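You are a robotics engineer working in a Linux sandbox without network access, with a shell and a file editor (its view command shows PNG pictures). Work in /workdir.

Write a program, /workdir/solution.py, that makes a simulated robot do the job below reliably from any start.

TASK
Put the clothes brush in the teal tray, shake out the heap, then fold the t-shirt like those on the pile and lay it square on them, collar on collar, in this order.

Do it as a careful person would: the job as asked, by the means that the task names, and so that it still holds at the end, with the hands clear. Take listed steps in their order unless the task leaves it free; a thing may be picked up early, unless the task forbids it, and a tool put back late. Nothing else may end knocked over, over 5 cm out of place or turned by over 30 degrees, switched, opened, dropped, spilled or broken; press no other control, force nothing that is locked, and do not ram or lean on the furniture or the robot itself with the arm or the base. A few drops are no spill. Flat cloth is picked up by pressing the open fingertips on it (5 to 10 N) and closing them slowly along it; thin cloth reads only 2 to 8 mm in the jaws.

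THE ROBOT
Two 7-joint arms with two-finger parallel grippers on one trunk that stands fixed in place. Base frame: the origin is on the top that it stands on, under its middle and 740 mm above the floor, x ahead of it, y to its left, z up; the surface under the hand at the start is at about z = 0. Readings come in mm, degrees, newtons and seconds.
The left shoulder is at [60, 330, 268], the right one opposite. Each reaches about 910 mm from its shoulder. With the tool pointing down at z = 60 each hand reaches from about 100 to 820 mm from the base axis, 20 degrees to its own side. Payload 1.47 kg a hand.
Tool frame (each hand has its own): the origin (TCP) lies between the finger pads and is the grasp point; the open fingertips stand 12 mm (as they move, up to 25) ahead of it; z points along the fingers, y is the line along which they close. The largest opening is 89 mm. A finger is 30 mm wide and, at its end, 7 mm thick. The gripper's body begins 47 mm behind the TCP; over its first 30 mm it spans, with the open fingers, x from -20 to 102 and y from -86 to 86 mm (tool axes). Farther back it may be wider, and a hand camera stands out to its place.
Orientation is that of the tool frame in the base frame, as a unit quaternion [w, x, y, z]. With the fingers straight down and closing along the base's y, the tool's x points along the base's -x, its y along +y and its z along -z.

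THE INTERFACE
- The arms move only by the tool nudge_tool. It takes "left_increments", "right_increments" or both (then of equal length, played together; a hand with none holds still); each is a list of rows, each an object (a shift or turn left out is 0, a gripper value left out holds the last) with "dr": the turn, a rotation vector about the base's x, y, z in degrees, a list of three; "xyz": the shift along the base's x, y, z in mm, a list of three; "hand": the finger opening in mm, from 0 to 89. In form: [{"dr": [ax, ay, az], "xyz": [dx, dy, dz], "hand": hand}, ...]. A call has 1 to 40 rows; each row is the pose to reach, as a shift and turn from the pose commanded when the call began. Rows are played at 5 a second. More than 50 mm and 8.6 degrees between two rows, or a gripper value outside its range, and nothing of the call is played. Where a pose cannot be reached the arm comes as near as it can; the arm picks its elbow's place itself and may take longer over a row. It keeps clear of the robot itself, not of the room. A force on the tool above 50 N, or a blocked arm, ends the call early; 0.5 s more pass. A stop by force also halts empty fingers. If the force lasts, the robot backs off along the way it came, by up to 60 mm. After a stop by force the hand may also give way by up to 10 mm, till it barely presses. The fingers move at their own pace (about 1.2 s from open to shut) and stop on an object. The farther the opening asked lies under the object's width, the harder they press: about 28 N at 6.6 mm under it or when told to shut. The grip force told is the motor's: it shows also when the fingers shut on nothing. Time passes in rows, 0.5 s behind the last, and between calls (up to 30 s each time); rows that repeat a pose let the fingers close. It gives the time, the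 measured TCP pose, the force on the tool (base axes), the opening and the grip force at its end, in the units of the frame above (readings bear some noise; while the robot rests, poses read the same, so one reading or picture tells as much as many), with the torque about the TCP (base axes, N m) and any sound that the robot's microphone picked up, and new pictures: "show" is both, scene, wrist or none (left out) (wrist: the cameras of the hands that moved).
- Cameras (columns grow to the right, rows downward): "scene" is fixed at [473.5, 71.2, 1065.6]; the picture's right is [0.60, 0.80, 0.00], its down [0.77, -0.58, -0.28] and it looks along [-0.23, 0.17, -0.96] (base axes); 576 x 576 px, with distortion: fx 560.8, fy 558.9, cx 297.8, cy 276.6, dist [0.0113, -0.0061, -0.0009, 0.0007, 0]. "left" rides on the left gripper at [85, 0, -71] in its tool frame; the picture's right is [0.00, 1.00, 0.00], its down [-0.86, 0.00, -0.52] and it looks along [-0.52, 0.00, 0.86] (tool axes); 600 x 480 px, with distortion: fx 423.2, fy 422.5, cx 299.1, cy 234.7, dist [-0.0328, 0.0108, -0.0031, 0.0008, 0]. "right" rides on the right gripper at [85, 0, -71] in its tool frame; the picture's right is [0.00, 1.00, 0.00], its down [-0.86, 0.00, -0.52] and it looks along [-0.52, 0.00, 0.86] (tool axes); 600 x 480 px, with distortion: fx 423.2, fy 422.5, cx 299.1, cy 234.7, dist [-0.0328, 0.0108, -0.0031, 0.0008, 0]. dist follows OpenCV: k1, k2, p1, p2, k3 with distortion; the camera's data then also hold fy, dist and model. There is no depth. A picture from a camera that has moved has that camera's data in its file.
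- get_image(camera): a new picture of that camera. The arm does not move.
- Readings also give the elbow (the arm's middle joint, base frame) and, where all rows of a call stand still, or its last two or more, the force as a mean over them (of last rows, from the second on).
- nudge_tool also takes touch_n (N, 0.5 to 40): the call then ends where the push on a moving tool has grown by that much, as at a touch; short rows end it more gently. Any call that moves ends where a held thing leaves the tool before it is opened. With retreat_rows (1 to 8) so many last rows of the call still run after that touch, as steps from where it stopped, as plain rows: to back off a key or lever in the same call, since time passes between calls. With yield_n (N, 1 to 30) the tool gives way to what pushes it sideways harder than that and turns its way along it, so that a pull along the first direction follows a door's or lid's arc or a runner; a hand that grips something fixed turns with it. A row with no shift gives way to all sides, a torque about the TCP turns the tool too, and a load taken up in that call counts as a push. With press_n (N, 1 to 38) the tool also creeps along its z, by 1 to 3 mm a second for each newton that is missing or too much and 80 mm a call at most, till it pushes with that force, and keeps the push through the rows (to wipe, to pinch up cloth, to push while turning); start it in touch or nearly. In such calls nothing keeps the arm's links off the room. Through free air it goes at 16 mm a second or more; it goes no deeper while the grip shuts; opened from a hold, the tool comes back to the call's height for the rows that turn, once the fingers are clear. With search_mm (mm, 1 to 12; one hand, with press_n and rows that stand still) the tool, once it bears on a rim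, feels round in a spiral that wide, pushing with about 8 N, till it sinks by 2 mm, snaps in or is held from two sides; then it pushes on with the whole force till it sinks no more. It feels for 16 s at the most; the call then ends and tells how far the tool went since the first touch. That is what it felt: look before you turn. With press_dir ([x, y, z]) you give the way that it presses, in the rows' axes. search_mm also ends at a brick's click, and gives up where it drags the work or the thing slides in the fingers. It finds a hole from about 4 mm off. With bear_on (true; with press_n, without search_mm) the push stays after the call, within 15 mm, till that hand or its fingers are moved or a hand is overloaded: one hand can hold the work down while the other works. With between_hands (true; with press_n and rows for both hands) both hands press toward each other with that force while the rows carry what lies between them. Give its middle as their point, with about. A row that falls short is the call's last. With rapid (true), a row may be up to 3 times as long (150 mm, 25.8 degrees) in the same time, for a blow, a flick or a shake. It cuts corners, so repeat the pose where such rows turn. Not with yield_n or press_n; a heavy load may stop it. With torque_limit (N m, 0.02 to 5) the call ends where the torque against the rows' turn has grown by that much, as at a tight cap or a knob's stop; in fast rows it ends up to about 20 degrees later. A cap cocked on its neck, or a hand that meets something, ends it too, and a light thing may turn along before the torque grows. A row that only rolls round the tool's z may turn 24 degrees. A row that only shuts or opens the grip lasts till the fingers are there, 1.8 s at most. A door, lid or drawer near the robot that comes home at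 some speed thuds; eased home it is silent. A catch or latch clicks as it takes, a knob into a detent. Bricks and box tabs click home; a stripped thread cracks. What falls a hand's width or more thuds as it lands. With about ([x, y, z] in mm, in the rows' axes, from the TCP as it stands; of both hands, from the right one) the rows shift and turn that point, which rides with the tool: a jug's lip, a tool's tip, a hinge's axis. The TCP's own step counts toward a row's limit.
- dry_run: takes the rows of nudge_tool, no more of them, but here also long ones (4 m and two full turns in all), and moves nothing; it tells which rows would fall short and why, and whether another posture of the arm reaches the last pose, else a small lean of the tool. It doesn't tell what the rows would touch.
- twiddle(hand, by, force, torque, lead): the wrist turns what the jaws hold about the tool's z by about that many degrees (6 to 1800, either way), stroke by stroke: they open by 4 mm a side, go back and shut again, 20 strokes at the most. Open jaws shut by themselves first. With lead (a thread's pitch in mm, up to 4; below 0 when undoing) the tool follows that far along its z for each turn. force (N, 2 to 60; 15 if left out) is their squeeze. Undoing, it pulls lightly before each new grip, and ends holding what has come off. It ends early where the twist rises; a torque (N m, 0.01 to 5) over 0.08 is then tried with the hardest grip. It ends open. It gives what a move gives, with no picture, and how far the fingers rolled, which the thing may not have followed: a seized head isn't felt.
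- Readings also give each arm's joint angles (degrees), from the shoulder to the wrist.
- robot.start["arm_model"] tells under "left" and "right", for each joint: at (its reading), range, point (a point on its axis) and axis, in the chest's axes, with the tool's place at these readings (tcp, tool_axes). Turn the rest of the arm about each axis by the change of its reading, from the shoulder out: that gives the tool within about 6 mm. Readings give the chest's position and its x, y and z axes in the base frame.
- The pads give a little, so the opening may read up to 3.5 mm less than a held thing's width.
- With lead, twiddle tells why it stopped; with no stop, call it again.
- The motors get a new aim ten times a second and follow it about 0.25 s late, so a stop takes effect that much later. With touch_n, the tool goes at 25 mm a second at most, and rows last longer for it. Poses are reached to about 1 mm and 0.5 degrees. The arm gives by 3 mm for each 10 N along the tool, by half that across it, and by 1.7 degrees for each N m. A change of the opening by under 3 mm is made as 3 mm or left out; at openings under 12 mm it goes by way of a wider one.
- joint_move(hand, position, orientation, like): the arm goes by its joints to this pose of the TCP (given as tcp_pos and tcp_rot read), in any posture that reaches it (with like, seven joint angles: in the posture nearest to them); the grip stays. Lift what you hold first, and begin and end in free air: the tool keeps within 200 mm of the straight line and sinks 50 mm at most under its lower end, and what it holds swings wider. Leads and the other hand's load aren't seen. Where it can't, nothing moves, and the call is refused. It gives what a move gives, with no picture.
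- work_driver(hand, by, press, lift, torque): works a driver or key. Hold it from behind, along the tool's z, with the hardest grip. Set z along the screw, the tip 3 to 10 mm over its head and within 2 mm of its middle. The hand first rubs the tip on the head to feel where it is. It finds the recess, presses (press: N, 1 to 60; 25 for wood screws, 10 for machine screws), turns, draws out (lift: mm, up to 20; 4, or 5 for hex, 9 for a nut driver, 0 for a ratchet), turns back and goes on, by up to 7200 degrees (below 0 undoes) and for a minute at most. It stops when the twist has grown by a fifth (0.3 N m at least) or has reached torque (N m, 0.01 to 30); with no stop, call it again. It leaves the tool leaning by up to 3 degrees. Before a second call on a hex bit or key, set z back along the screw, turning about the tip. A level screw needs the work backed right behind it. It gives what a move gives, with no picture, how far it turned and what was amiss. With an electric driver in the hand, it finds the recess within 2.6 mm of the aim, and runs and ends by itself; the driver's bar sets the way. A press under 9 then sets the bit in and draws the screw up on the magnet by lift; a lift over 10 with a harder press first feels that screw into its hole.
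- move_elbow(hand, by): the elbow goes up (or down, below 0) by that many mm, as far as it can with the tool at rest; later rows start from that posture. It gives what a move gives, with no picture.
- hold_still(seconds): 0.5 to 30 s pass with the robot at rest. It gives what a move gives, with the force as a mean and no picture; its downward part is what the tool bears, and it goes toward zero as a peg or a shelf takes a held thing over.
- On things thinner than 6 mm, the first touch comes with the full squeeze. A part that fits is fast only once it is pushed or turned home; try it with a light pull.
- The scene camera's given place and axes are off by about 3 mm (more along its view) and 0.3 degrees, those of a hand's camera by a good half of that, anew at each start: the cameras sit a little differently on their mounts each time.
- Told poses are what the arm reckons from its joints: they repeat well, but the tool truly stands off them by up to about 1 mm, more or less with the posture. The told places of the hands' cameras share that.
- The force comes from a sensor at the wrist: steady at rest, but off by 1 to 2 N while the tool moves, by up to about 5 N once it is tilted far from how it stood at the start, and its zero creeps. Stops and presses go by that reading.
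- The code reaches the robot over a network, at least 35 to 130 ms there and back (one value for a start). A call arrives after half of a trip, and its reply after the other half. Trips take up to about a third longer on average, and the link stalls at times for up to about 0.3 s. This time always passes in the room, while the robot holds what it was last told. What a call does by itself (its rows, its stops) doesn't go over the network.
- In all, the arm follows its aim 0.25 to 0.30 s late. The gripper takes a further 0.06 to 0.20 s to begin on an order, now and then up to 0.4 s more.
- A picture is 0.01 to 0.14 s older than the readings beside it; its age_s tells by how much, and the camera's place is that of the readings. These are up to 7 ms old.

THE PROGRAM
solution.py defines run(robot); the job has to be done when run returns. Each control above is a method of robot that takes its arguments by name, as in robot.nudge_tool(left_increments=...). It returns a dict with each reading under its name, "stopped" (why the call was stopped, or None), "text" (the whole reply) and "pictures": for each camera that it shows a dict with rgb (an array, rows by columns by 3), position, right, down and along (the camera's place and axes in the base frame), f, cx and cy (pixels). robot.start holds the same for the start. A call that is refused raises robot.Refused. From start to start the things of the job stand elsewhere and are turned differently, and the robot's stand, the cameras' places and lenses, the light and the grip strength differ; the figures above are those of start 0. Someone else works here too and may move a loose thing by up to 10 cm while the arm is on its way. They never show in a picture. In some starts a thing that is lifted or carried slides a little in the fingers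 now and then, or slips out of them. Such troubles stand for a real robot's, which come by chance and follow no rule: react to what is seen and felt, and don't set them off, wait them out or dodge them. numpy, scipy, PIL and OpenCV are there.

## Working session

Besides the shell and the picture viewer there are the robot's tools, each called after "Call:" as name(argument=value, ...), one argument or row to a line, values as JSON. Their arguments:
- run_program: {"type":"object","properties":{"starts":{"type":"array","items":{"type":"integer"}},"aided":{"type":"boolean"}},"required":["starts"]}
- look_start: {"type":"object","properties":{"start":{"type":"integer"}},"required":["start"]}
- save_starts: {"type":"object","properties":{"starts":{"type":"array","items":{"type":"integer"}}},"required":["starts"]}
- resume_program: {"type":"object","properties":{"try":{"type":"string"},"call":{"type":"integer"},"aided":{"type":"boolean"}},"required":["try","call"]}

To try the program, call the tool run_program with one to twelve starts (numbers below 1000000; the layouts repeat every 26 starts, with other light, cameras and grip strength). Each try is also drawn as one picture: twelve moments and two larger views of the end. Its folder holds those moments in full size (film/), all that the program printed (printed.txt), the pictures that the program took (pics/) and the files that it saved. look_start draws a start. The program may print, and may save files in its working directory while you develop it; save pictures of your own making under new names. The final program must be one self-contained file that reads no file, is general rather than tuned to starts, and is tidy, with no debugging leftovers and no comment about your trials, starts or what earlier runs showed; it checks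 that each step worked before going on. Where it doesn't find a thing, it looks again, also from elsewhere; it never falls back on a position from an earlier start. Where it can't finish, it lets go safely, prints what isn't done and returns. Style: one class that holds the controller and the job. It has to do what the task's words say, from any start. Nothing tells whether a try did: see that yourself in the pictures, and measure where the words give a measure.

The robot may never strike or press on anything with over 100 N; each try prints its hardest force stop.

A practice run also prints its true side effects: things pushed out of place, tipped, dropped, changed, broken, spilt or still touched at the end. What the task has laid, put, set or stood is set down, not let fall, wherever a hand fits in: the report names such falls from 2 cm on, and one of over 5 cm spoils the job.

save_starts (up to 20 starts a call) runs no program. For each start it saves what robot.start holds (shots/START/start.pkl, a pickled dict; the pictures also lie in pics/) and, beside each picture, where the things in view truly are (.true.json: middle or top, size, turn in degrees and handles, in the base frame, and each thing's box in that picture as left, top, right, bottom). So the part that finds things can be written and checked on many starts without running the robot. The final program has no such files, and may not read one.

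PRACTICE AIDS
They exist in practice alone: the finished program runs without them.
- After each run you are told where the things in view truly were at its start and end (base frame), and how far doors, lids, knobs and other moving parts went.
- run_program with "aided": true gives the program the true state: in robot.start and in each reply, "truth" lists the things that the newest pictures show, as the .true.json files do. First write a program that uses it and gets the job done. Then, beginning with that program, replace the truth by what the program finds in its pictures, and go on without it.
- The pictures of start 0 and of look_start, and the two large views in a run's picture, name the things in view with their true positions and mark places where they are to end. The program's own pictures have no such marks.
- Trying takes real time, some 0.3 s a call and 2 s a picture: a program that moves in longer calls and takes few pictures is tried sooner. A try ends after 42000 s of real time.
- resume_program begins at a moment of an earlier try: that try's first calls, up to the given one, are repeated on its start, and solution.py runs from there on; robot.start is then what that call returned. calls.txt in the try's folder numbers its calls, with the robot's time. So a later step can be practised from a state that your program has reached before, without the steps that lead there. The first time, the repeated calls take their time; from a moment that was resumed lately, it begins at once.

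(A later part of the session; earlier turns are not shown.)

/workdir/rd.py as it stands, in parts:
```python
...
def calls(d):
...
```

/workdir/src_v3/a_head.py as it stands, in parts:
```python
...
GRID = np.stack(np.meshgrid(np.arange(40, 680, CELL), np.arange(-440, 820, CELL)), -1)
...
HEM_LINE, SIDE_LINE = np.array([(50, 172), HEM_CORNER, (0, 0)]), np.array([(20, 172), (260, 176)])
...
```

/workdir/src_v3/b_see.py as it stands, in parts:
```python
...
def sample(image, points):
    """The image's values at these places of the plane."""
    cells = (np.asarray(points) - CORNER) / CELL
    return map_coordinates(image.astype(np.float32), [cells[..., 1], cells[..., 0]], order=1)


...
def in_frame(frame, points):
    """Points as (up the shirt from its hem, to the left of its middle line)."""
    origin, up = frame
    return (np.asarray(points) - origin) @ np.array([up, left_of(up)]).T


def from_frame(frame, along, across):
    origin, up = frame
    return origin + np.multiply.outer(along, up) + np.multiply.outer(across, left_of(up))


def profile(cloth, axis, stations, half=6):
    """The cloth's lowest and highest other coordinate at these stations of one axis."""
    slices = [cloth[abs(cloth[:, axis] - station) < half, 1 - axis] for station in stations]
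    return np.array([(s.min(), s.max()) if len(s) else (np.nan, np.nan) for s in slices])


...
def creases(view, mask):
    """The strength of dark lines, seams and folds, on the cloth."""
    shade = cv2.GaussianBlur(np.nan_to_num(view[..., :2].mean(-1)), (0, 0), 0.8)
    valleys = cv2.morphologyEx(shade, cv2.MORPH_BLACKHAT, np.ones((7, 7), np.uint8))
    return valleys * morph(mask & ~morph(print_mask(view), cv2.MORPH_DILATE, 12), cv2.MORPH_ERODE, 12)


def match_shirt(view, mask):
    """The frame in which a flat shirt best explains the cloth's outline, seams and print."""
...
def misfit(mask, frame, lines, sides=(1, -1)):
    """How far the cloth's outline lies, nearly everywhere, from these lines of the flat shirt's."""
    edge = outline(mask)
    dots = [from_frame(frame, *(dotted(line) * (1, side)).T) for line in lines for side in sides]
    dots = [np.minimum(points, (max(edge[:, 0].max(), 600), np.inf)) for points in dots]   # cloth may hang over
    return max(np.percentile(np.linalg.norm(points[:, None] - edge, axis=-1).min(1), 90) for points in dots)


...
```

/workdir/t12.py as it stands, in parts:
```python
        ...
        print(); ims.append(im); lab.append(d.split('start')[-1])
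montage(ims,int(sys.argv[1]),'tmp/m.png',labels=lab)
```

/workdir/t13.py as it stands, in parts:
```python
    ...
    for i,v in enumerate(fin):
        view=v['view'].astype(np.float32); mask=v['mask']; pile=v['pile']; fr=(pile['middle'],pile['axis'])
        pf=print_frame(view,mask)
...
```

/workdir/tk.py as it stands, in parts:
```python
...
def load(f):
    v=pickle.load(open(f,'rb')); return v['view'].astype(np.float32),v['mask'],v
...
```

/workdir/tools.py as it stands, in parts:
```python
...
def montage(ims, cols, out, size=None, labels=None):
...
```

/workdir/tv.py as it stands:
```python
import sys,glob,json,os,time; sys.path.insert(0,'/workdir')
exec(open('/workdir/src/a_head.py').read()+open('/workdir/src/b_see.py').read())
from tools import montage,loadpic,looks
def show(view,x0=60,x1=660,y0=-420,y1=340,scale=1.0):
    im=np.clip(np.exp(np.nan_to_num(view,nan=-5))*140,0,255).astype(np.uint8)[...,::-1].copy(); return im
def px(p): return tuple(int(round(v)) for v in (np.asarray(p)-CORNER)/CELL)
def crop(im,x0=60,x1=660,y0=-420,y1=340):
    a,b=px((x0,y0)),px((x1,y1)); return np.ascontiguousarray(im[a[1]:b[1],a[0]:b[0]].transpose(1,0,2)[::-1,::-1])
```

```bash
cd /workdir && sed -i "s/pile=v\['pile'\]; fr=(pile\['middle'\],pile\['axis'\])/fr=v['rest'][0] if 'pile' not in v else v['pile']['frame']/" t13.py && python3 t13.py runs/012_*; python3 t13.py runs/009_* 2>&1 | tail -9
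```

```text
012_start21 0 tilt (np.float64(6.6), 716, array([13., 18.])) crease [np.float64(6.3), np.float64(2.2), np.float64(1.3), np.float64(0.7)] [np.float64(2.1), np.float64(0.1), np.float64(0.0)] R -109.0 -114.0 L 112.0 115.0 far 127.0 132.0 near -107.0 -111.0
012_start22 0 tilt (np.float64(2.5), 754, array([13., 22.])) crease [np.float64(7.2), np.float64(3.6), np.float64(1.8), np.float64(0.3)] [np.float64(1.7), np.float64(0.0), np.float64(0.0)] R -107.0 -111.0 L 110.0 116.0 far 121.0 122.0 near -112.0 -117.0
012_start22 1 tilt (np.float64(3.9), 774, array([13., 22.])) crease [np.float64(5.1), np.float64(0.4), np.float64(0.1), np.float64(0.0)] [np.float64(1.9), np.float64(0.1), np.float64(0.0)] R -104.0 -111.0 L 112.0 116.0 far 132.0 134.0 near -108.0 -111.0
012_start23 0 tilt (np.float64(8.1), 775, array([14., 19.])) crease [np.float64(2.4), np.float64(0.3), np.float64(0.2), np.float64(0.0)] [np.float64(1.9), np.float64(0.0), np.float64(0.0)] R -108.0 -108.0 L 114.0 120.0 far 109.0 111.0 near -123.0 -135.0
012_start23 1 tilt (np.float64(9.8), 776, array([14., 19.])) crease [np.float64(2.4), np.float64(0.0), np.float64(0.0), np.float64(0.0)] [np.float64(1.9), np.float64(0.0), np.float64(0.0)] R -118.0 -120.0 L 117.0 120.0 far 124.0 129.0 near -109.0 -117.0
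012_start27 0 tilt (np.float64(7.3), 701, array([12., 19.])) crease [np.float64(4.1), np.float64(1.8), np.float64(1.3), np.float64(0.8)] [np.float64(1.9), np.float64(0.1), np.float64(0.0)] R -106.0 -112.0 L 113.0 118.0 far 108.0 111.0 near -122.0 -132.0
012_start27 1 tilt (np.float64(0.5), 755, array([13., 19.])) crease [np.float64(3.3), np.float64(0.4), np.float64(0.0), np.float64(0.0)] [np.float64(1.9), np.float64(0.2), np.float64(0.0)] R -110.0 -115.0 L 111.0 125.0 far 125.0 129.0 near -107.0 -117.0
012_start28 0 tilt (np.float64(10.3), 797, array([14., 19.])) crease [np.float64(2.7), np.float64(0.0), np.float64(0.0), np.float64(0.0)] [np.float64(1.8), np.float64(0.1), np.float64(0.0)] R -101.0 -110.0 L 114.0 114.0 far 118.0 122.0 near -107.0 -114.0
012_start28 1 tilt (np.float64(12.6), 792, array([14., 19.])) crease [np.float64(3.6), np.float64(0.2), np.float64(0.0), np.float64(0.0)] [np.float64(1.8), np.float64(0.1), np.float64(0.0)] R -101.0 -112.0 L 114.0 116.0 far 124.0 126.0 near -106.0 -110.0
012_start29 0 tilt (np.float64(4.4), 861, array([14., 23.])) crease [np.float64(5.2), np.float64(0.6), np.float64(0.0), np.float64(0.0)] [np.float64(1.8), np.float64(0.1), np.float64(0.0)] R -105.0 -110.0 L 112.0 123.0 far 125.0 126.0 near -111.0 -121.0
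012_start29 1 tilt (np.float64(2.8), 850, array([14., 23.])) crease [np.float64(5.9), np.float64(0.8), np.float64(0.2), np.float64(0.0)] [np.float64(2.0), np.float64(0.2), np.float64(0.0)] R -104.0 -111.0 L 113.0 126.0 far 133.0 134.0 near -108.0 -111.0
012_start30 0 tilt (np.float64(3.3), 701, array([12., 19.])) crease [np.float64(4.5), np.float64(1.1), np.float64(0.7), np.float64(0.3)] [np.float64(1.7), np.float64(0.0), np.float64(0.0)] R -114.0 -123.0 L 112.0 115.0 far 108.0 112.0 near -128.0 -133.0
012_start30 1 tilt (np.float64(6.3), 726, array([13., 19.])) crease [np.float64(2.3), np.float64(0.1), np.float64(0.0), np.float64(0.0)] [np.float64(1.4), np.float64(0.0), np.float64(0.0)] R -115.0 -128.0 L 113.0 120.0 far 123.0 129.0 near -108.0 -117.0
012_start31 0 tilt (np.float64(5.1), 823, array([14., 19.])) crease [np.float64(10.2), np.float64(5.2), np.float64(3.9), np.float64(2.0)] [np.float64(2.9), np.float64(0.3), np.float64(0.0)] R -106.0 -108.0 L 108.0 110.0 far 107.0 109.0 near -135.0 -141.0
012_start31 1 tilt (np.float64(4.4), 803, array([14., 20.])) crease [np.float64(6.4), np.float64(0.2), np.float64(0.0), np.float64(0.0)] [np.float64(2.0), np.float64(0.1), np.float64(0.0)] R -99.0 -110.0 L 112.0 114.0 far 116.0 119.0 near -116.0 -121.0
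012_start33 0 tilt (np.float64(5.8), 674, array([13., 17.])) crease [np.float64(9.6), np.float64(3.3), np.float64(1.8), np.float64(0.6)] [np.float64(2.5), np.float64(0.2), np.float64(0.0)] R -110.0 -114.0 L 112.0 116.0 far 120.0 125.0 near -110.0 -115.0
012_start33 1 tilt (np.float64(14.9), 708, array([13., 18.])) crease [np.float64(10.5), np.float64(1.4), np.float64(0.0), np.float64(0.0)] [np.float64(2.4), np.float64(0.2), np.float64(0.0)] R -115.0 -120.0 L 109.0 116.0 far 125.0 127.0 near -109.0 -111.0
012_start35 0 tilt (np.float64(7.7), 832, array([13., 25.])) crease [np.float64(3.5), np.float64(0.6), np.float64(0.4), np.float64(0.3)] [np.float64(1.8), np.float64(0.1), np.float64(0.0)] R -112.0 -114.0 L 112.0 117.0 far 109.0 111.0 near -119.0 -125.0
012_start35 1 tilt (np.float64(12.6), 762, array([13., 19.])) crease [np.float64(2.8), np.float64(0.2), np.float64(0.0), np.float64(0.0)] [np.float64(1.8), np.float64(0.0), np.float64(0.0)] R -118.0 -120.0 L 107.0 110.0 far 126.0 129.0 near -108.0 -110.0
012_start37 0 tilt (np.float64(6.5), 876, array([13., 24.])) crease [np.float64(4.2), np.float64(0.3), np.float64(0.0), np.float64(0.0)] [np.float64(2.1), np.float64(0.2), np.float64(0.0)] R -100.0 -102.0 L 108.0 117.0 far 119.0 121.0 near -116.0 -121.0
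012_start37 1 tilt (np.float64(5.4), 880, array([14., 23.])) crease [np.float64(3.4), np.float64(0.3), np.float64(0.1), np.float64(0.0)] [np.float64(2.7), np.float64(0.1), np.float64(0.0)] R -99.0 -106.0 L 111.0 119.0 far 133.0 136.0 near -106.0 -109.0
012_start39 0 tilt (np.float64(5.1), 878, array([14., 24.])) crease [np.float64(7.9), np.float64(2.2), np.float64(1.1), np.float64(0.3)] [np.float64(2.0), np.float64(0.1), np.float64(0.0)] R -108.0 -112.0 L 108.0 112.0 far 106.0 109.0 near -127.0 -134.0
012_start39 1 tilt (np.float64(3.0), 863, array([13., 24.])) crease [np.float64(4.0), np.float64(0.3), np.float64(0.0), np.float64(0.0)] [np.float64(1.6), np.float64(0.0), np.float64(0.0)] R -107.0 -117.0 L 113.0 115.0 far 120.0 122.0 near -112.0 -120.0
Traceback (most recent call last):
  File "/workdir/t13.py", line 13, in <module>
    pf=print_frame(view,mask)
  File "/workdir/t13.py", line 5, in print_frame
    parts=blobs(print_mask(view)&mask)
                ~~~~~~~~~~~~~~~~^~~~~
TypeError: unsupported operand type(s) for &: 'bool' and 'NoneType'
```

```bash
cd /workdir && cat src/x_exp.py; grep -l move_elbow runs/*/calls.txt runs/*/text.txt 2>/dev/null; cat runs/010_start0/log.txt 2>/dev/null | cut -c1-200 | head -30; cat rd.py; sed -n 1,200p mock.py | head -120
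```

```text
import pickle,glob,time,traceback
class Exp(ShirtFolder):
    def pinch(s,*a,**k): raise StopIteration
    def can_reach(s,*legs):
        rows = s.path([{**leg, "step": 150, "hold": 0} for leg in legs], 30); t=time.time()
        reply = s.robot.dry_run(**{h + "_increments": s.increments(h, rows[h][:40]) for h in rows})
        print('   ',{h:np.round(legs[0][h]['at']).tolist()+[round(legs[0][h]['yaw'])] for h in HANDS},len(rows['left']),'%.1fs'%(time.time()-t),reply['text'].replace('\n',' / ')[:260],file=F,flush=True)
        return False
def run(robot):
    global F
    F=open('log.txt','w'); j=Exp(robot)
    def show(w): print(w,j.reading['t'],*[(h,j.reading[h+'_joint angles'],np.round(j.pose(h)).tolist()) for h in HANDS],file=F,flush=True)
    try:
        P={"left": (370, 260), "right": (370, -300)}
        j.watch(P); show('look')
        j.swing('left',P['left'],490,-90); show('swing')
        j.move({'left':dict(at=(450,200),z=300,yaw=-340),'right':dict(at=(620,-200),z=300,yaw=-20,lean=np.array([12.,0]))}); show('turned')
        j.watch(P); show('look')
        for fn,ends,mask in pickle.load(open('/workdir/tmp/edges.pkl','rb')):
            print(fn,file=F)
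            for way in assignments(ends):
                j.lift_edge(mask,way,90)
    except Exception: traceback.print_exc(file=F)
look 4.2 ('left', [-26.2, -22.7, 24.9, 87.4, 10.1, 112.9, 91.0], [370.0, 260.0, 490.0, -90.0, 0.0, 0.0]) ('right', [0.8, -20.7, 3.0, 88.7, 1.4, 111.8, 94.1], [370.0, -300.0, 490.0, -270.0, 0.0, 0.0])
swing 5.7 ('left', [9.7, -19.4, 2.0, 87.7, 0.6, 111.7, 101.8], [370.0, 261.0, 490.0, -90.0, 0.0, 0.0]) ('right', [0.8, -20.7, 3.0, 88.7, 1.4, 111.8, 94.1], [370.0, -300.0, 490.0, -270.0, 0.0, 0.0])
ght_force: [-0.1, -0.1, 0.1]
right_torque: [0.02, -0.02, 0.0]
right_opening: 88.7
right_gripper_force: 0.1
right_joint angles: [0.8, -20.7, 3.0, 88.7, 1.4, 111.8, 94.1]
right_elbow: [5.1, -327.9, 561.1]
chest position: [0.1, 0.2, 267.8]
chest axes: [[1.0, 0.0, 0.0], [0.0, 1.0, 0.0], [0.0, 0.0, 1.0]]
swing 6.6 ('left', [9.5, -19.5, 2.1, 87.7, 0.7, 111.7, 101.8], [370.0, 261.0, 490.0, -90.0, 0.0, 0.0]) ('right', [4.0, -20.6, 0.9, 88.6, 0.5, 111.8, 95.0], [370.0, -300.0, 490.0, -270.0, 0.0, 0.0])
right_force: [-0.2, 0.0, 0.2]
right_torque: [0.0, -0.05, 0.0]
right_opening: 88.7
right_gripper_force: 0.0
right_joint angles: [4.0, -20.6, 0.9, 88.6, 0.5, 111.8, 95.0]
right_elbow: [6.0, -333.0, 560.8]
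chest position: [0.1, 0.2, 267.8]
chest axes: [[1.0, 0.0, 0.0], [0.0, 1.0, 0.0], [0.0, 0.0, 1.0]]
look again 10.5 ('left', [8.0, -19.3, 3.2, 87.4, 1.0, 111.9, 101.5], [370.0, 260.0, 490.0, -90.0, -0.0, 0.0]) ('right', [3.6, -20.4, 1.3, 88.4, 0.4, 112.0, 95.0], [370.0, -300.0, 490.0, -270.0, 0.0, -
flipped 14.6 ('left', [-147.0, 20.0, 166.6, 87.3, -5.1, 112.2, 108.4], [370.0, 260.0, 490.0, -90.0, 0.0, 0.0]) ('right', [3.6, -20.4, 1.3, 88.5, 0.4, 112.0, 95.0], [370.0, -300.0, 490.0, -270.0, -0.0,
back 18.6 ('left', [9.5, -19.4, 2.2, 87.6, 0.9, 111.8, 101.9], [370.0, 260.0, 490.0, -90.0, 0.0, -0.0]) ('right', [3.6, -20.4, 1.3, 88.5, 0.4, 112.0, 95.0], [370.0, -300.0, 490.0, -270.0, -0.0, -0.0])
look 20.0 ('left', [9.4, -19.3, 2.2, 87.5, 0.8, 111.8, 101.8], [370.0, 261.0, 490.0, -90.0, 0.0, 0.0]) ('right', [3.6, -20.3, 1.3, 88.2, 0.4, 112.2, 95.0], [370.0, -300.0, 491.0, -270.0, -0.0, -0.0])
009_start10/v04.pkl shoulders
    {'left': [300.0, 256.0, -222], 'right': [517.0, 58.0, -42]} 16 15.5s left hand would fall short: row 16 (row 16: the arm would meet the robot's body; short by 20.0 mm and 67.0 degrees; another pos
009_start10/v05.pkl shoulders
    {'left': [537.0, -239.0, -210], 'right': [245.0, -242.0, -180]} 13 4.9s right hand would fall short: row 13 (row 13: the arm would meet the robot's body; short by 19.0 mm and 56.0 degrees; another
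    {'left': [245.0, -242.0, -180], 'right': [540.0, -240.0, -180]} 13 6.0s left hand would fall short: row 13 (row 13: the arm would meet the robot's body; short by 26.0 mm and 71.0 degrees; another 
009_start12/v04.pkl shoulders
    {'left': [384.0, 132.0, -110], 'right': [293.0, -122.0, -110]} 14 0.7s every row is in reach
import re,glob,numpy as np,ast
def calls(d):
    t=open(d+'/text.txt').read(); parts=re.split(r'^# (\d+) ',t,flags=re.M); out={}
    for i in range(1,len(parts),2):
        r={'text':parts[i+1]}
        for m in re.finditer(r'^ ?([a-z_ ]+): ([-\[\d].*)$',parts[i+1],flags=re.M):
            try: r[m[1]]=ast.literal_eval(m[2])
            except Exception: pass
        out[int(parts[i])]=r
    return out
SH={'left':np.array([60,330,268.]),'right':np.array([60,-330,268.])}
def swivel(r,h):
    p=np.array(r[h+'_tcp_pos'])-SH[h]; e=np.array(r[h+'_elbow'])-SH[h]
    n=np.array([-p[1],p[0],0]); n/=np.linalg.norm(n); return e@n
"""kinematic robot + crude single-sheet cloth + drawn pictures (development only)"""
import numpy as np, cv2, json, pickle
from scipy.spatial import Delaunay
from scipy.spatial.transform import Rotation as Rot
from fake import Fake
from tools import project
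HALF=[(0,-18),(35,-12),(60,0),(165,-50),(280,-124),(225,-222),(172,-205),(172,-465)]
POLY=np.array(HALF+[(-x,y) for x,y in HALF[::-1][:-1]],np.float32)
def inside(P,m=0): return np.array([cv2.pointPolygonTest(POLY,(float(a),float(b)),True)>m for a,b in P])
b=[]
for p,q in zip(POLY,np.roll(POLY,-1,0)):
    n=max(1,round(np.linalg.norm(q-p)/22)); b+=[p+(q-p)*i/n for i in range(n)]
g=np.array([(x+(11 if j%2 else 0),y) for j,y in enumerate(np.arange(-465+19,0,19.)) for x in np.arange(-286,290,22.)])
UV=np.vstack([b,g[inside(g,10)]]); D=Delaunay(UV); TRI=D.simplices[inside(UV[D.simplices].mean(1),1)]
ED=np.unique(np.sort(np.vstack([TRI[:,[0,1]],TRI[:,[1,2]],TRI[:,[0,2]]]),1),axis=0); L0=np.linalg.norm(UV[ED[:,0]]-UV[ED[:,1]],axis=1)
groups=[];left=list(range(len(ED)))
while left:
    used=set();grp=[];rest=[]
    for e in left:
        if ED[e,0] in used or ED[e,1] in used: rest.append(e)
        else: grp.append(e); used|=set(ED[e])
    groups.append((ED[grp,0],ED[grp,1],L0[grp])); left=rest
dd=np.linalg.norm(UV[:,None]-UV[None],axis=2); BI,BJ=np.where(np.triu((dd>34)&(dd<48))); BL=dd[BI,BJ]
from scipy.sparse.csgraph import shortest_path
vis=np.where(dd<70,dd,0); GEO=shortest_path(vis)
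F=np.stack(np.meshgrid(np.arange(-280,280,1.3),np.arange(-465,0,1.3)),-1).reshape(-1,2); F=F[inside(F)]; si=D.find_simplex(F); F=F[si>=0]; si=si[si>=0]
BC=np.einsum('nij,nj->ni',D.transform[si,:2],F-D.transform[si,2]); BC=np.c_[BC,1-BC.sum(1)]; FV=D.simplices[si]
COL=np.tile([150.,85,48],(len(F),1)); COL[abs(F[:,1]+449)<2]*=0.85
PR=(np.hypot(F[:,0],F[:,1]+170)<30)|((abs(F[:,0])<6)&(F[:,1]>-160)&(F[:,1]<-90)); COL[abs(np.hypot(F[:,0],F[:,1]-5)-65)<3]*=0.7
e1=UV[FV[:,1]]-UV[FV[:,0]]; e2=UV[FV[:,2]]-UV[FV[:,0]]; SG=np.sign(e1[:,0]*e2[:,1]-e1[:,1]*e2[:,0])
def box(c,yaw,w,l,z):
    R=Rot.from_euler('z',yaw,degrees=True).as_matrix(); return np.array([[a*w/2,b*l/2,0] for a,b in ((1,1),(1,-1),(-1,-1),(-1,1))])@R.T+[c[0],c[1],z]
class Mock(Fake):
    def __init__(s,n,seed=0,flat=None):
        super().__init__(n); s.T={t['name']:dict(t) for t in s.start['truth'] if 'centre' in t}; del s.start['truth']; rng=s.rng=np.random.default_rng(seed)
        s.T.setdefault('teal tray',dict(centre=[420,640,10],yaw=80)); s.T.setdefault('clothes brush',dict(centre=[480,260,10],yaw=80)); s.T.setdefault('folded orange t-shirt',dict(centre=[400,450,10],yaw=92))
        P=np.c_[UV+[0,232],np.zeros(len(UV))]
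        if flat is None:
            P=Rot.random(random_state=seed).apply(P); P[:,2]-=P[:,2].min()-5; P[:,:2]*=0.45; P+=[430,10,0]
        else: P=np.c_[P[:,1]+362,P[:,0],P[:,2]]; s.T['clothes brush']=dict(s.T['teal tray'])
        s.P=P; s.V=np.zeros_like(P); s.air=np.zeros(len(P)); s.held={}; s.og={h:89. for h in s.arm}; s.brush=False; s.clock=0; s.sleep=0; s.film=[]
        for i in range(12): s.step(.2)
    def tip(s,h): p,R=s.now[h]; return p+24.5*R[:,2]
    def floor(s,P):
        t=s.T['folded orange t-shirt']; on=(abs(P[:,0]-t['centre'][0])<135)&(abs(P[:,1]-t['centre'][1])<115)&(P[:,2]>30)
        return np.where(on,50,np.where((P[:,0]<602)&(P[:,2]>-15),0,-700))
    def step(s,dt):
        s.clock+=dt
        for h in s.arm:
            t=s.tip(h); was=s.og[h]; s.og[h]+=np.clip(s.o[h]-s.og[h],-74*dt,74*dt); b=s.T['clothes brush']
            if h=='left' and s.og[h]<34 and np.linalg.norm(t[:2]-b['centre'][:2])<15 and t[2]<30: s.brush=True
            if h=='left' and s.og[h]>36: s.brush=False
            if h=='left' and s.brush: b['centre']=[t[0],t[1],t[2]]; y=s.now[h][1][:,1]; b['yaw']=np.degrees(np.arctan2(y[1],y[0]))
            if s.og[h]<1 and was>=1:
                i=np.flatnonzero((np.linalg.norm(s.P[:,:2]-t[:2],axis=1)<19)&(abs(s.P[:,2]-t[2])<25))
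                if len(i): s.held[h]=[i,t.copy(),(s.P[i]-t)*[1,1,0]]
            if s.og[h]>10: s.held.pop(h,None)
        if not s.held and s.sleep>6: return
        s.sleep=0 if s.held else s.sleep+1; n=int(dt/.008); P=s.P; w=np.ones(len(P))
        for h,(i,_,_) in s.held.items(): w[i]=0
        for k in range(n):
            O=P.copy(); s.V[:,2]-=9810*.008; P+=s.V*.008*.95; fl=s.floor(O)
            for h,(i,t0,off) in s.held.items():
                P[i]=t0+(s.tip(h)-t0)*(k+1)/n+off; off*=0.97
                d=P-P[i[0]]; r=np.linalg.norm(d,axis=1); lim=GEO[i].max(0)*1.03+12; far=(r>lim)&(w>0); P[far]-=d[far]*(1-lim[far]/r[far])[:,None]
            d=P[BJ]-P[BI]; l=np.linalg.norm(d,axis=1)+1e-6; c=d*(0.006*np.minimum(l-BL,0)/l)[:,None]
            for a in range(3): P[:,a]+=w*(np.bincount(BI,c[:,a],len(P))-np.bincount(BJ,c[:,a],len(P)))
            for it in range(2):
                for a,b,l0 in groups:
                    d=P[b]-P[a]; l=np.sqrt((d*d).sum(1))+1e-6; c=d*((l-l0)/l/np.maximum(w[a]+w[b],1e-6))[:,None]; P[a]+=c*w[a,None]; P[b]-=c*w[b,None]
                pen=np.maximum(fl-P[:,2],0)*w; P[:,2]+=pen; m=P[:,:2]-O[:,:2]; P[:,:2]-=m*np.minimum(1,0.9*pen/(np.linalg.norm(m,axis=1)+1e-9))[:,None]
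                out=(P[:,2]<-15)&(P[:,0]<603); P[out,0]=603
            s.V=(P-O)/.008; up=P[:,2]>np.maximum(fl,0)+9; s.air[up]=s.clock+k*.008
        for h in s.held: s.held[h][1]=s.tip(h)
    def picture(s,c):
        pic=dict(s.start['pictures'][c])
        if c!='scene':
            p,R=s.now[c]; pic.update(position=(p+R@[85,0,-71]).tolist(),right=R[:,1].tolist(),down=(R@[-.8566,0,-.516]).tolist(),along=(R@[-.516,0,.8566]).tolist())
        H,W=pic['rgb'].shape[:2]; u,v=np.meshgrid(np.arange(W),np.arange(H)); ray=np.array(pic['along'])+((u-pic['cx'])/pic['f'])[...,None]*pic['right']+((v-pic['cy'])/pic['fy'])[...,None]*pic['down']; pic['dist']=[0]*5
        o=np.array(pic['position'])
        def hit(z): return o[:2]+ray[...,:2]*((z-o[2])/np.minimum(ray[...,2:],-1e-3))
        G=hit(0); im=np.where((G[...,0]<602)[...,None],[96.,100,95],[70.,52,44]); im[(abs(G[...,0]-390)<180)&(abs(G[...,1]-35)<200)]=(35,60,45)
        for n,w,l,z,col in (('teal tray',75,160,18,(25,70,76)),('folded orange t-shirt',215,244,45,(140,85,48)),('clothes brush',34,110,28,(125,105,75))):
            t=s.T[n]; d=hit(z+(s.tip('left')[2]-13 if n[0]=='c' and s.brush else 0))-t['centre'][:2]; a=np.radians(t['yaw']); im[(abs(d@[np.cos(a),np.sin(a)])<w/2)&(abs(d@[-np.sin(a),np.cos(a)])<l/2)]=col
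        t=s.T['folded orange t-shirt']; a=np.radians(t['yaw']-90); im[np.linalg.norm(hit(50)-t['centre'][:2]-69.5*np.array([np.cos(a),np.sin(a)]),axis=-1)<30]=(58,42,50)
        X=(s.P[FV]*BC[...,None]).sum(1); N=np.cross(s.P[FV[:,1]]-s.P[FV[:,0]],s.P[FV[:,2]]-s.P[FV[:,0]])*SG[:,None]; front=((o-X)*N).sum(1)>0
        col=np.where((PR&front)[:,None],[58.,42,50],COL)*(0.75+0.25*abs(N[:,2:])/(np.linalg.norm(N,axis=1)[:,None]+1e-9))*np.where(front,1,.93)[:,None]
        order=np.argsort(np.maximum(X[:,2]-9,0)+(s.air[FV]*BC).sum(1)*1e-2); order=order[(X[order,2]>-15)|(X[order,0]>604)]; X[:,2]+=3; uv=project(pic,X[order]); ok=(uv[:,0]>1)&(uv[:,0]<W-2)&(uv[:,1]>1)&(uv[:,1]<H-2); uv=uv[ok].astype(int); col=col[order][ok]
        off=np.array([(0,0),(0,1),(1,0),(1,1)]); U=(uv[:,None]+off).reshape(-1,2); im[U[:,1],U[:,0]]=np.repeat(col,4,0)
        pic['rgb']=im.astype(np.uint8); return pic
    def reply(s,cams=()):
        r=super().reply(cams); pull=0
        if len(s.held)==2:
            d=s.tip('left')-s.tip('right'); pull=max(0,np.linalg.norm(d)-GEO[np.ix_(s.held['left'][0],s.held['right'][0])].min()+5)*0.1*d/np.linalg.norm(d)
        for h in s.arm:
            t=s.tip(h); n=(np.linalg.norm(s.P[:,:2]-t[:2],axis=1)<30).sum(); th=min(12,1+n*.45)
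            r[h+'_force']=(np.array([0,0,3.3*max(0,th+s.floor(np.array([[t[0],t[1],40.]]))[0]-t[2]-1)*(t[0]<600)])+pull*(-1 if h=='left' else 1)).tolist(); r[h+'_opening']=4. if h in s.held else 34. if h=='left' and s.brush else s.og[h]
        return r
```

```bash
cd /workdir && python3 - <<'E'
from rd import *
import glob
for d in sorted(glob.glob('runs/012_*')):
    C=calls(d); L=open(d+'/log.txt').read().split('\n')
    prev=None
    for l in L:
        if ' stretch ' in l:
            n=int(l.split()[0][1:])
            if prev is None or n>prev+1:
                r=C[n]; 
                if max(abs(r[h+'_joint angles'][2]) for h in ('left','right'))>35:
                    print(d[-2:],n,*[(h[0],np.round(r[h+'_joint angles']).astype(int).tolist(),np.round(r[h+'_elbow']).astype(int).tolist(),np.round(r[h+'_tcp_pos']).astype(int).tolist()) for h in ('left','right') if abs(r[h+'_joint angles'][2])>35])
            prev=n
E
python3 - <<'E'
import pickle
s=pickle.load(open('/workdir/shots/0/start.pkl','rb'))
print([ (j['range']) for j in s['arm_model']['left']['joints']] if 'joints' in s['arm_model']['left'] else s['arm_model']['left'])
E
```

```text
21 28 ('l', [-26, -14, 36, 79, 9, 112, 103], [48, 290, 563], [401, 196, 515])
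21 126 ('r', [2, 22, 53, 60, -23, 79, 48], [195, -282, 529], [554, 53, 512])
22 61 ('l', [126, -32, -58, 74, -32, 120, -56], [174, 411, 531], [400, 156, 514])
22 71 ('l', [118, -14, -69, 71, -14, 113, -46], [127, 352, 557], [399, 114, 515])
22 79 ('l', [84, -8, -46, 74, -7, 112, -54], [97, 340, 563], [399, 136, 514])
23 29 ('l', [-32, -15, 41, 79, 11, 112, 102], [46, 280, 561], [401, 193, 515])
23 40 ('r', [8, 17, 41, 62, -15, 76, 45], [179, -278, 536], [549, 53, 512])
28 29 ('l', [-26, -12, 41, 77, 9, 112, 107], [54, 288, 563], [400, 170, 515])
28 62 ('l', [89, -9, -50, 74, -8, 112, -53], [100, 342, 563], [399, 134, 515])
28 76 ('r', [-16, -10, 35, 76, 6, 112, 111], [62, -299, 564], [401, -164, 514])
29 56 ('l', [-13, -6, 38, 74, 4, 112, -63], [75, 300, 564], [399, 130, 514])
30 29 ('l', [-25, -8, 47, 74, 7, 111, 114], [70, 292, 563], [400, 131, 514])
31 30 ('l', [-24, -12, 38, 77, 8, 112, 108], [56, 292, 563], [401, 175, 516])
31 42 ('r', [2, 21, 55, 60, -23, 81, 50], [191, -283, 531], [537, 53, 512])
33 28 ('l', [-29, -12, 45, 77, 9, 112, 109], [57, 286, 562], [401, 158, 514])
33 57 ('r', [-20, -8, 42, 75, 6, 112, -66], [68, -296, 564], [400, -141, 514])
35 29 ('l', [-20, -11, 37, 77, 7, 112, 109], [58, 295, 564], [400, 165, 514])
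35 42 ('l', [16, 19, 36, 60, -15, 74, 48], [181, 263, 531], [539, -92, 511])
35 66 ('l', [-11, -6, 38, 73, 4, 111, -62], [79, 301, 564], [400, 123, 515])
37 62 ('l', [-34, 42, 125, 69, -45, 128, -23], [229, 393, 505], [400, 128, 514])
39 61 ('r', [-33, -15, 44, 78, 11, 112, 104], [49, -279, 561], [399, -176, 514])
{'at': [-55.22, -21.26, 16.09, 119.2, 5.81, 81.35, 138.98], 'range': [[-175.0, 175.0], [-116.0, 118.0], [-175.0, 175.0], [-3.0, 181.0], [-175.0, 175.0], [-95.0, 178.0], [-175.0, 175.0]], 'point': [[60.0, 330.0, 0.0], [60.0, 330.0, 0.0], [-0.6, 242.7, 273.1], [38.2, 273.0, 291.4], [307.4, 497.1, 316.1], [307.4, 497.1, 316.1], [364.7, 547.1, 219.1]], 'axis': [[0.0, 0.0, -1.0], [-0.8214, 0.5704, 0.0], [0.2068, 0.2978, -0.9319], [-0.6419, 0.7602, 0.1005], [-0.7454, -0.6494, 0.1505], [-0.6568, 0.7541, 0.0005], [0.0003, -0.0003, 1.0]], 'slides': [False, False, False, False, False, False, False], 'tcp': [364.6, 547.1, 69.3], 'tool_axes': [[-1.0, -0.0007, 0.0003], [-0.0007, 1.0, 0.0003], [-0.0003, 0.0003, -1.0]]}
```

```bash
cd /workdir && cat t10.py; cat > t14.py <<'E'
"""the accepted open states: hem strips and their roughness"""
from tv import *
import pickle
def local(view,fr,k=1.0):
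    a,b=np.meshgrid(np.arange(100,-25,-1/k),np.arange(200,-200,-1/k),indexing='ij'); P=from_frame(fr,a,b)
    im=np.dstack([sample(np.nan_to_num(view[...,c],nan=-5),P) for c in range(3)]); return np.clip(np.exp(im)*170,0,255).astype(np.uint8)[...,::-1].copy()
ims=[];lab=[]
for d in sys.argv[1:]:
    V=[pickle.load(open(f,'rb')) for f in sorted(glob.glob(d+'/v*.pkl'))]
    for v,w in zip(V,V[1:]):
        if v['what']=='state' and w['what']=='side':
            view=v['view'].astype(np.float32); mask=v['mask']; fr=match_shirt(view,mask)
            al,ac=np.moveaxis(in_frame(fr,GRID),-1,0); L=creases(view,mask); hem=(abs(ac)<172)&(al>0)&(al<80)
            e=profile(in_frame(fr,GRID[mask]),1,range(-150,151,15))[:,0]
            print(d[-11:],[round(float(100*(L[hem]>t).mean()),1) for t in (0.1,0.15,0.2,0.3)],'misfit',round(misfit(mask,fr,[HEM_LINE])),'edge',np.nanmin(e).round(),np.nanmedian(e).round(),np.nanmax(e).round())
            ims.append(local(view,fr,1.0)); lab.append(d[-11:].replace('start',''))
montage(ims,4,'tmp/m.png',labels=lab)
E
python3 t14.py runs/012_*
```

```text
from tv import *
import pickle,sys
for d in sys.argv[1:]:
    for f in sorted(glob.glob(d+'/v*.pkl')):
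        v=pickle.load(open(f,'rb')); view=v['view'].astype(np.float32); mask=v['mask']; w=v['what']
        fr=[r for r in v['rest'] if isinstance(r,tuple)]
        if not fr: continue
        fr=fr[0]
        if w=='state' and fr[1][0]>0.9 and abs(fr[0][1])<90:
            cloth=in_frame(fr,GRID[mask]); sl=np.r_[0,cloth[abs(cloth[:,0]-360)<80,1]]
            print(f[5:-4],'state',fr[0].round(),round(heading(fr[1])),'front',int(shows_front(view,mask,fr)),[round(misfit(mask,fr,[l])) for l in (HEM_LINE,SIDE_LINE,COLLAR_LINE)],'sleeves',round(sl.max()),round(sl.min()),'rough %.1f'%roughness(view,mask,fr))
        if w.startswith(('side','tuck','pack')):
            cloth=in_frame(fr,GRID[mask]); sides=profile(cloth,0,range(280,430,20))*(-1,1); e=sides-207/2-3
            print('   ',f[-7:-4],w,'err R',e[:,0].min().round(),e[:,0].max().round(),'L',e[:,1].min().round(),e[:,1].max().round(), 'all',cloth[:,1].min().round(),cloth[:,1].max().round(),*(['folds',profile(cloth,1,(80,-80),10)[:,0].round()] if w.startswith('pack') else []))
012_start21 [8.5, 3.6, 1.2, 0.2] misfit 7 edge -7.0 1.0 3.0
012_start22 [1.4, 0.1, 0.0, 0.0] misfit 5 edge -7.0 -2.0 0.0
012_start23 [3.9, 0.9, 0.5, 0.2] misfit 4 edge -5.0 -3.0 0.0
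012_start27 [1.0, 0.0, 0.0, 0.0] misfit 6 edge -6.0 -1.0 4.0
012_start28 [2.6, 0.2, 0.0, 0.0] misfit 7 edge -7.0 -4.0 -2.0
012_start29 [1.0, 0.0, 0.0, 0.0] misfit 4 edge -4.0 -3.0 2.0
012_start30 [2.4, 0.2, 0.1, 0.0] misfit 7 edge -4.0 -2.0 0.0
012_start31 [2.8, 0.0, 0.0, 0.0] misfit 6 edge -6.0 -3.0 4.0
012_start33 [3.0, 0.3, 0.1, 0.0] misfit 7 edge -9.0 -5.0 1.0
012_start35 [2.6, 0.1, 0.0, 0.0] misfit 12 edge -4.0 -2.0 0.0
012_start37 [0.3, 0.0, 0.0, 0.0] misfit 6 edge -2.0 1.0 6.0
012_start39 [1.6, 0.1, 0.0, 0.0] misfit 5 edge -6.0 -3.0 1.0
```

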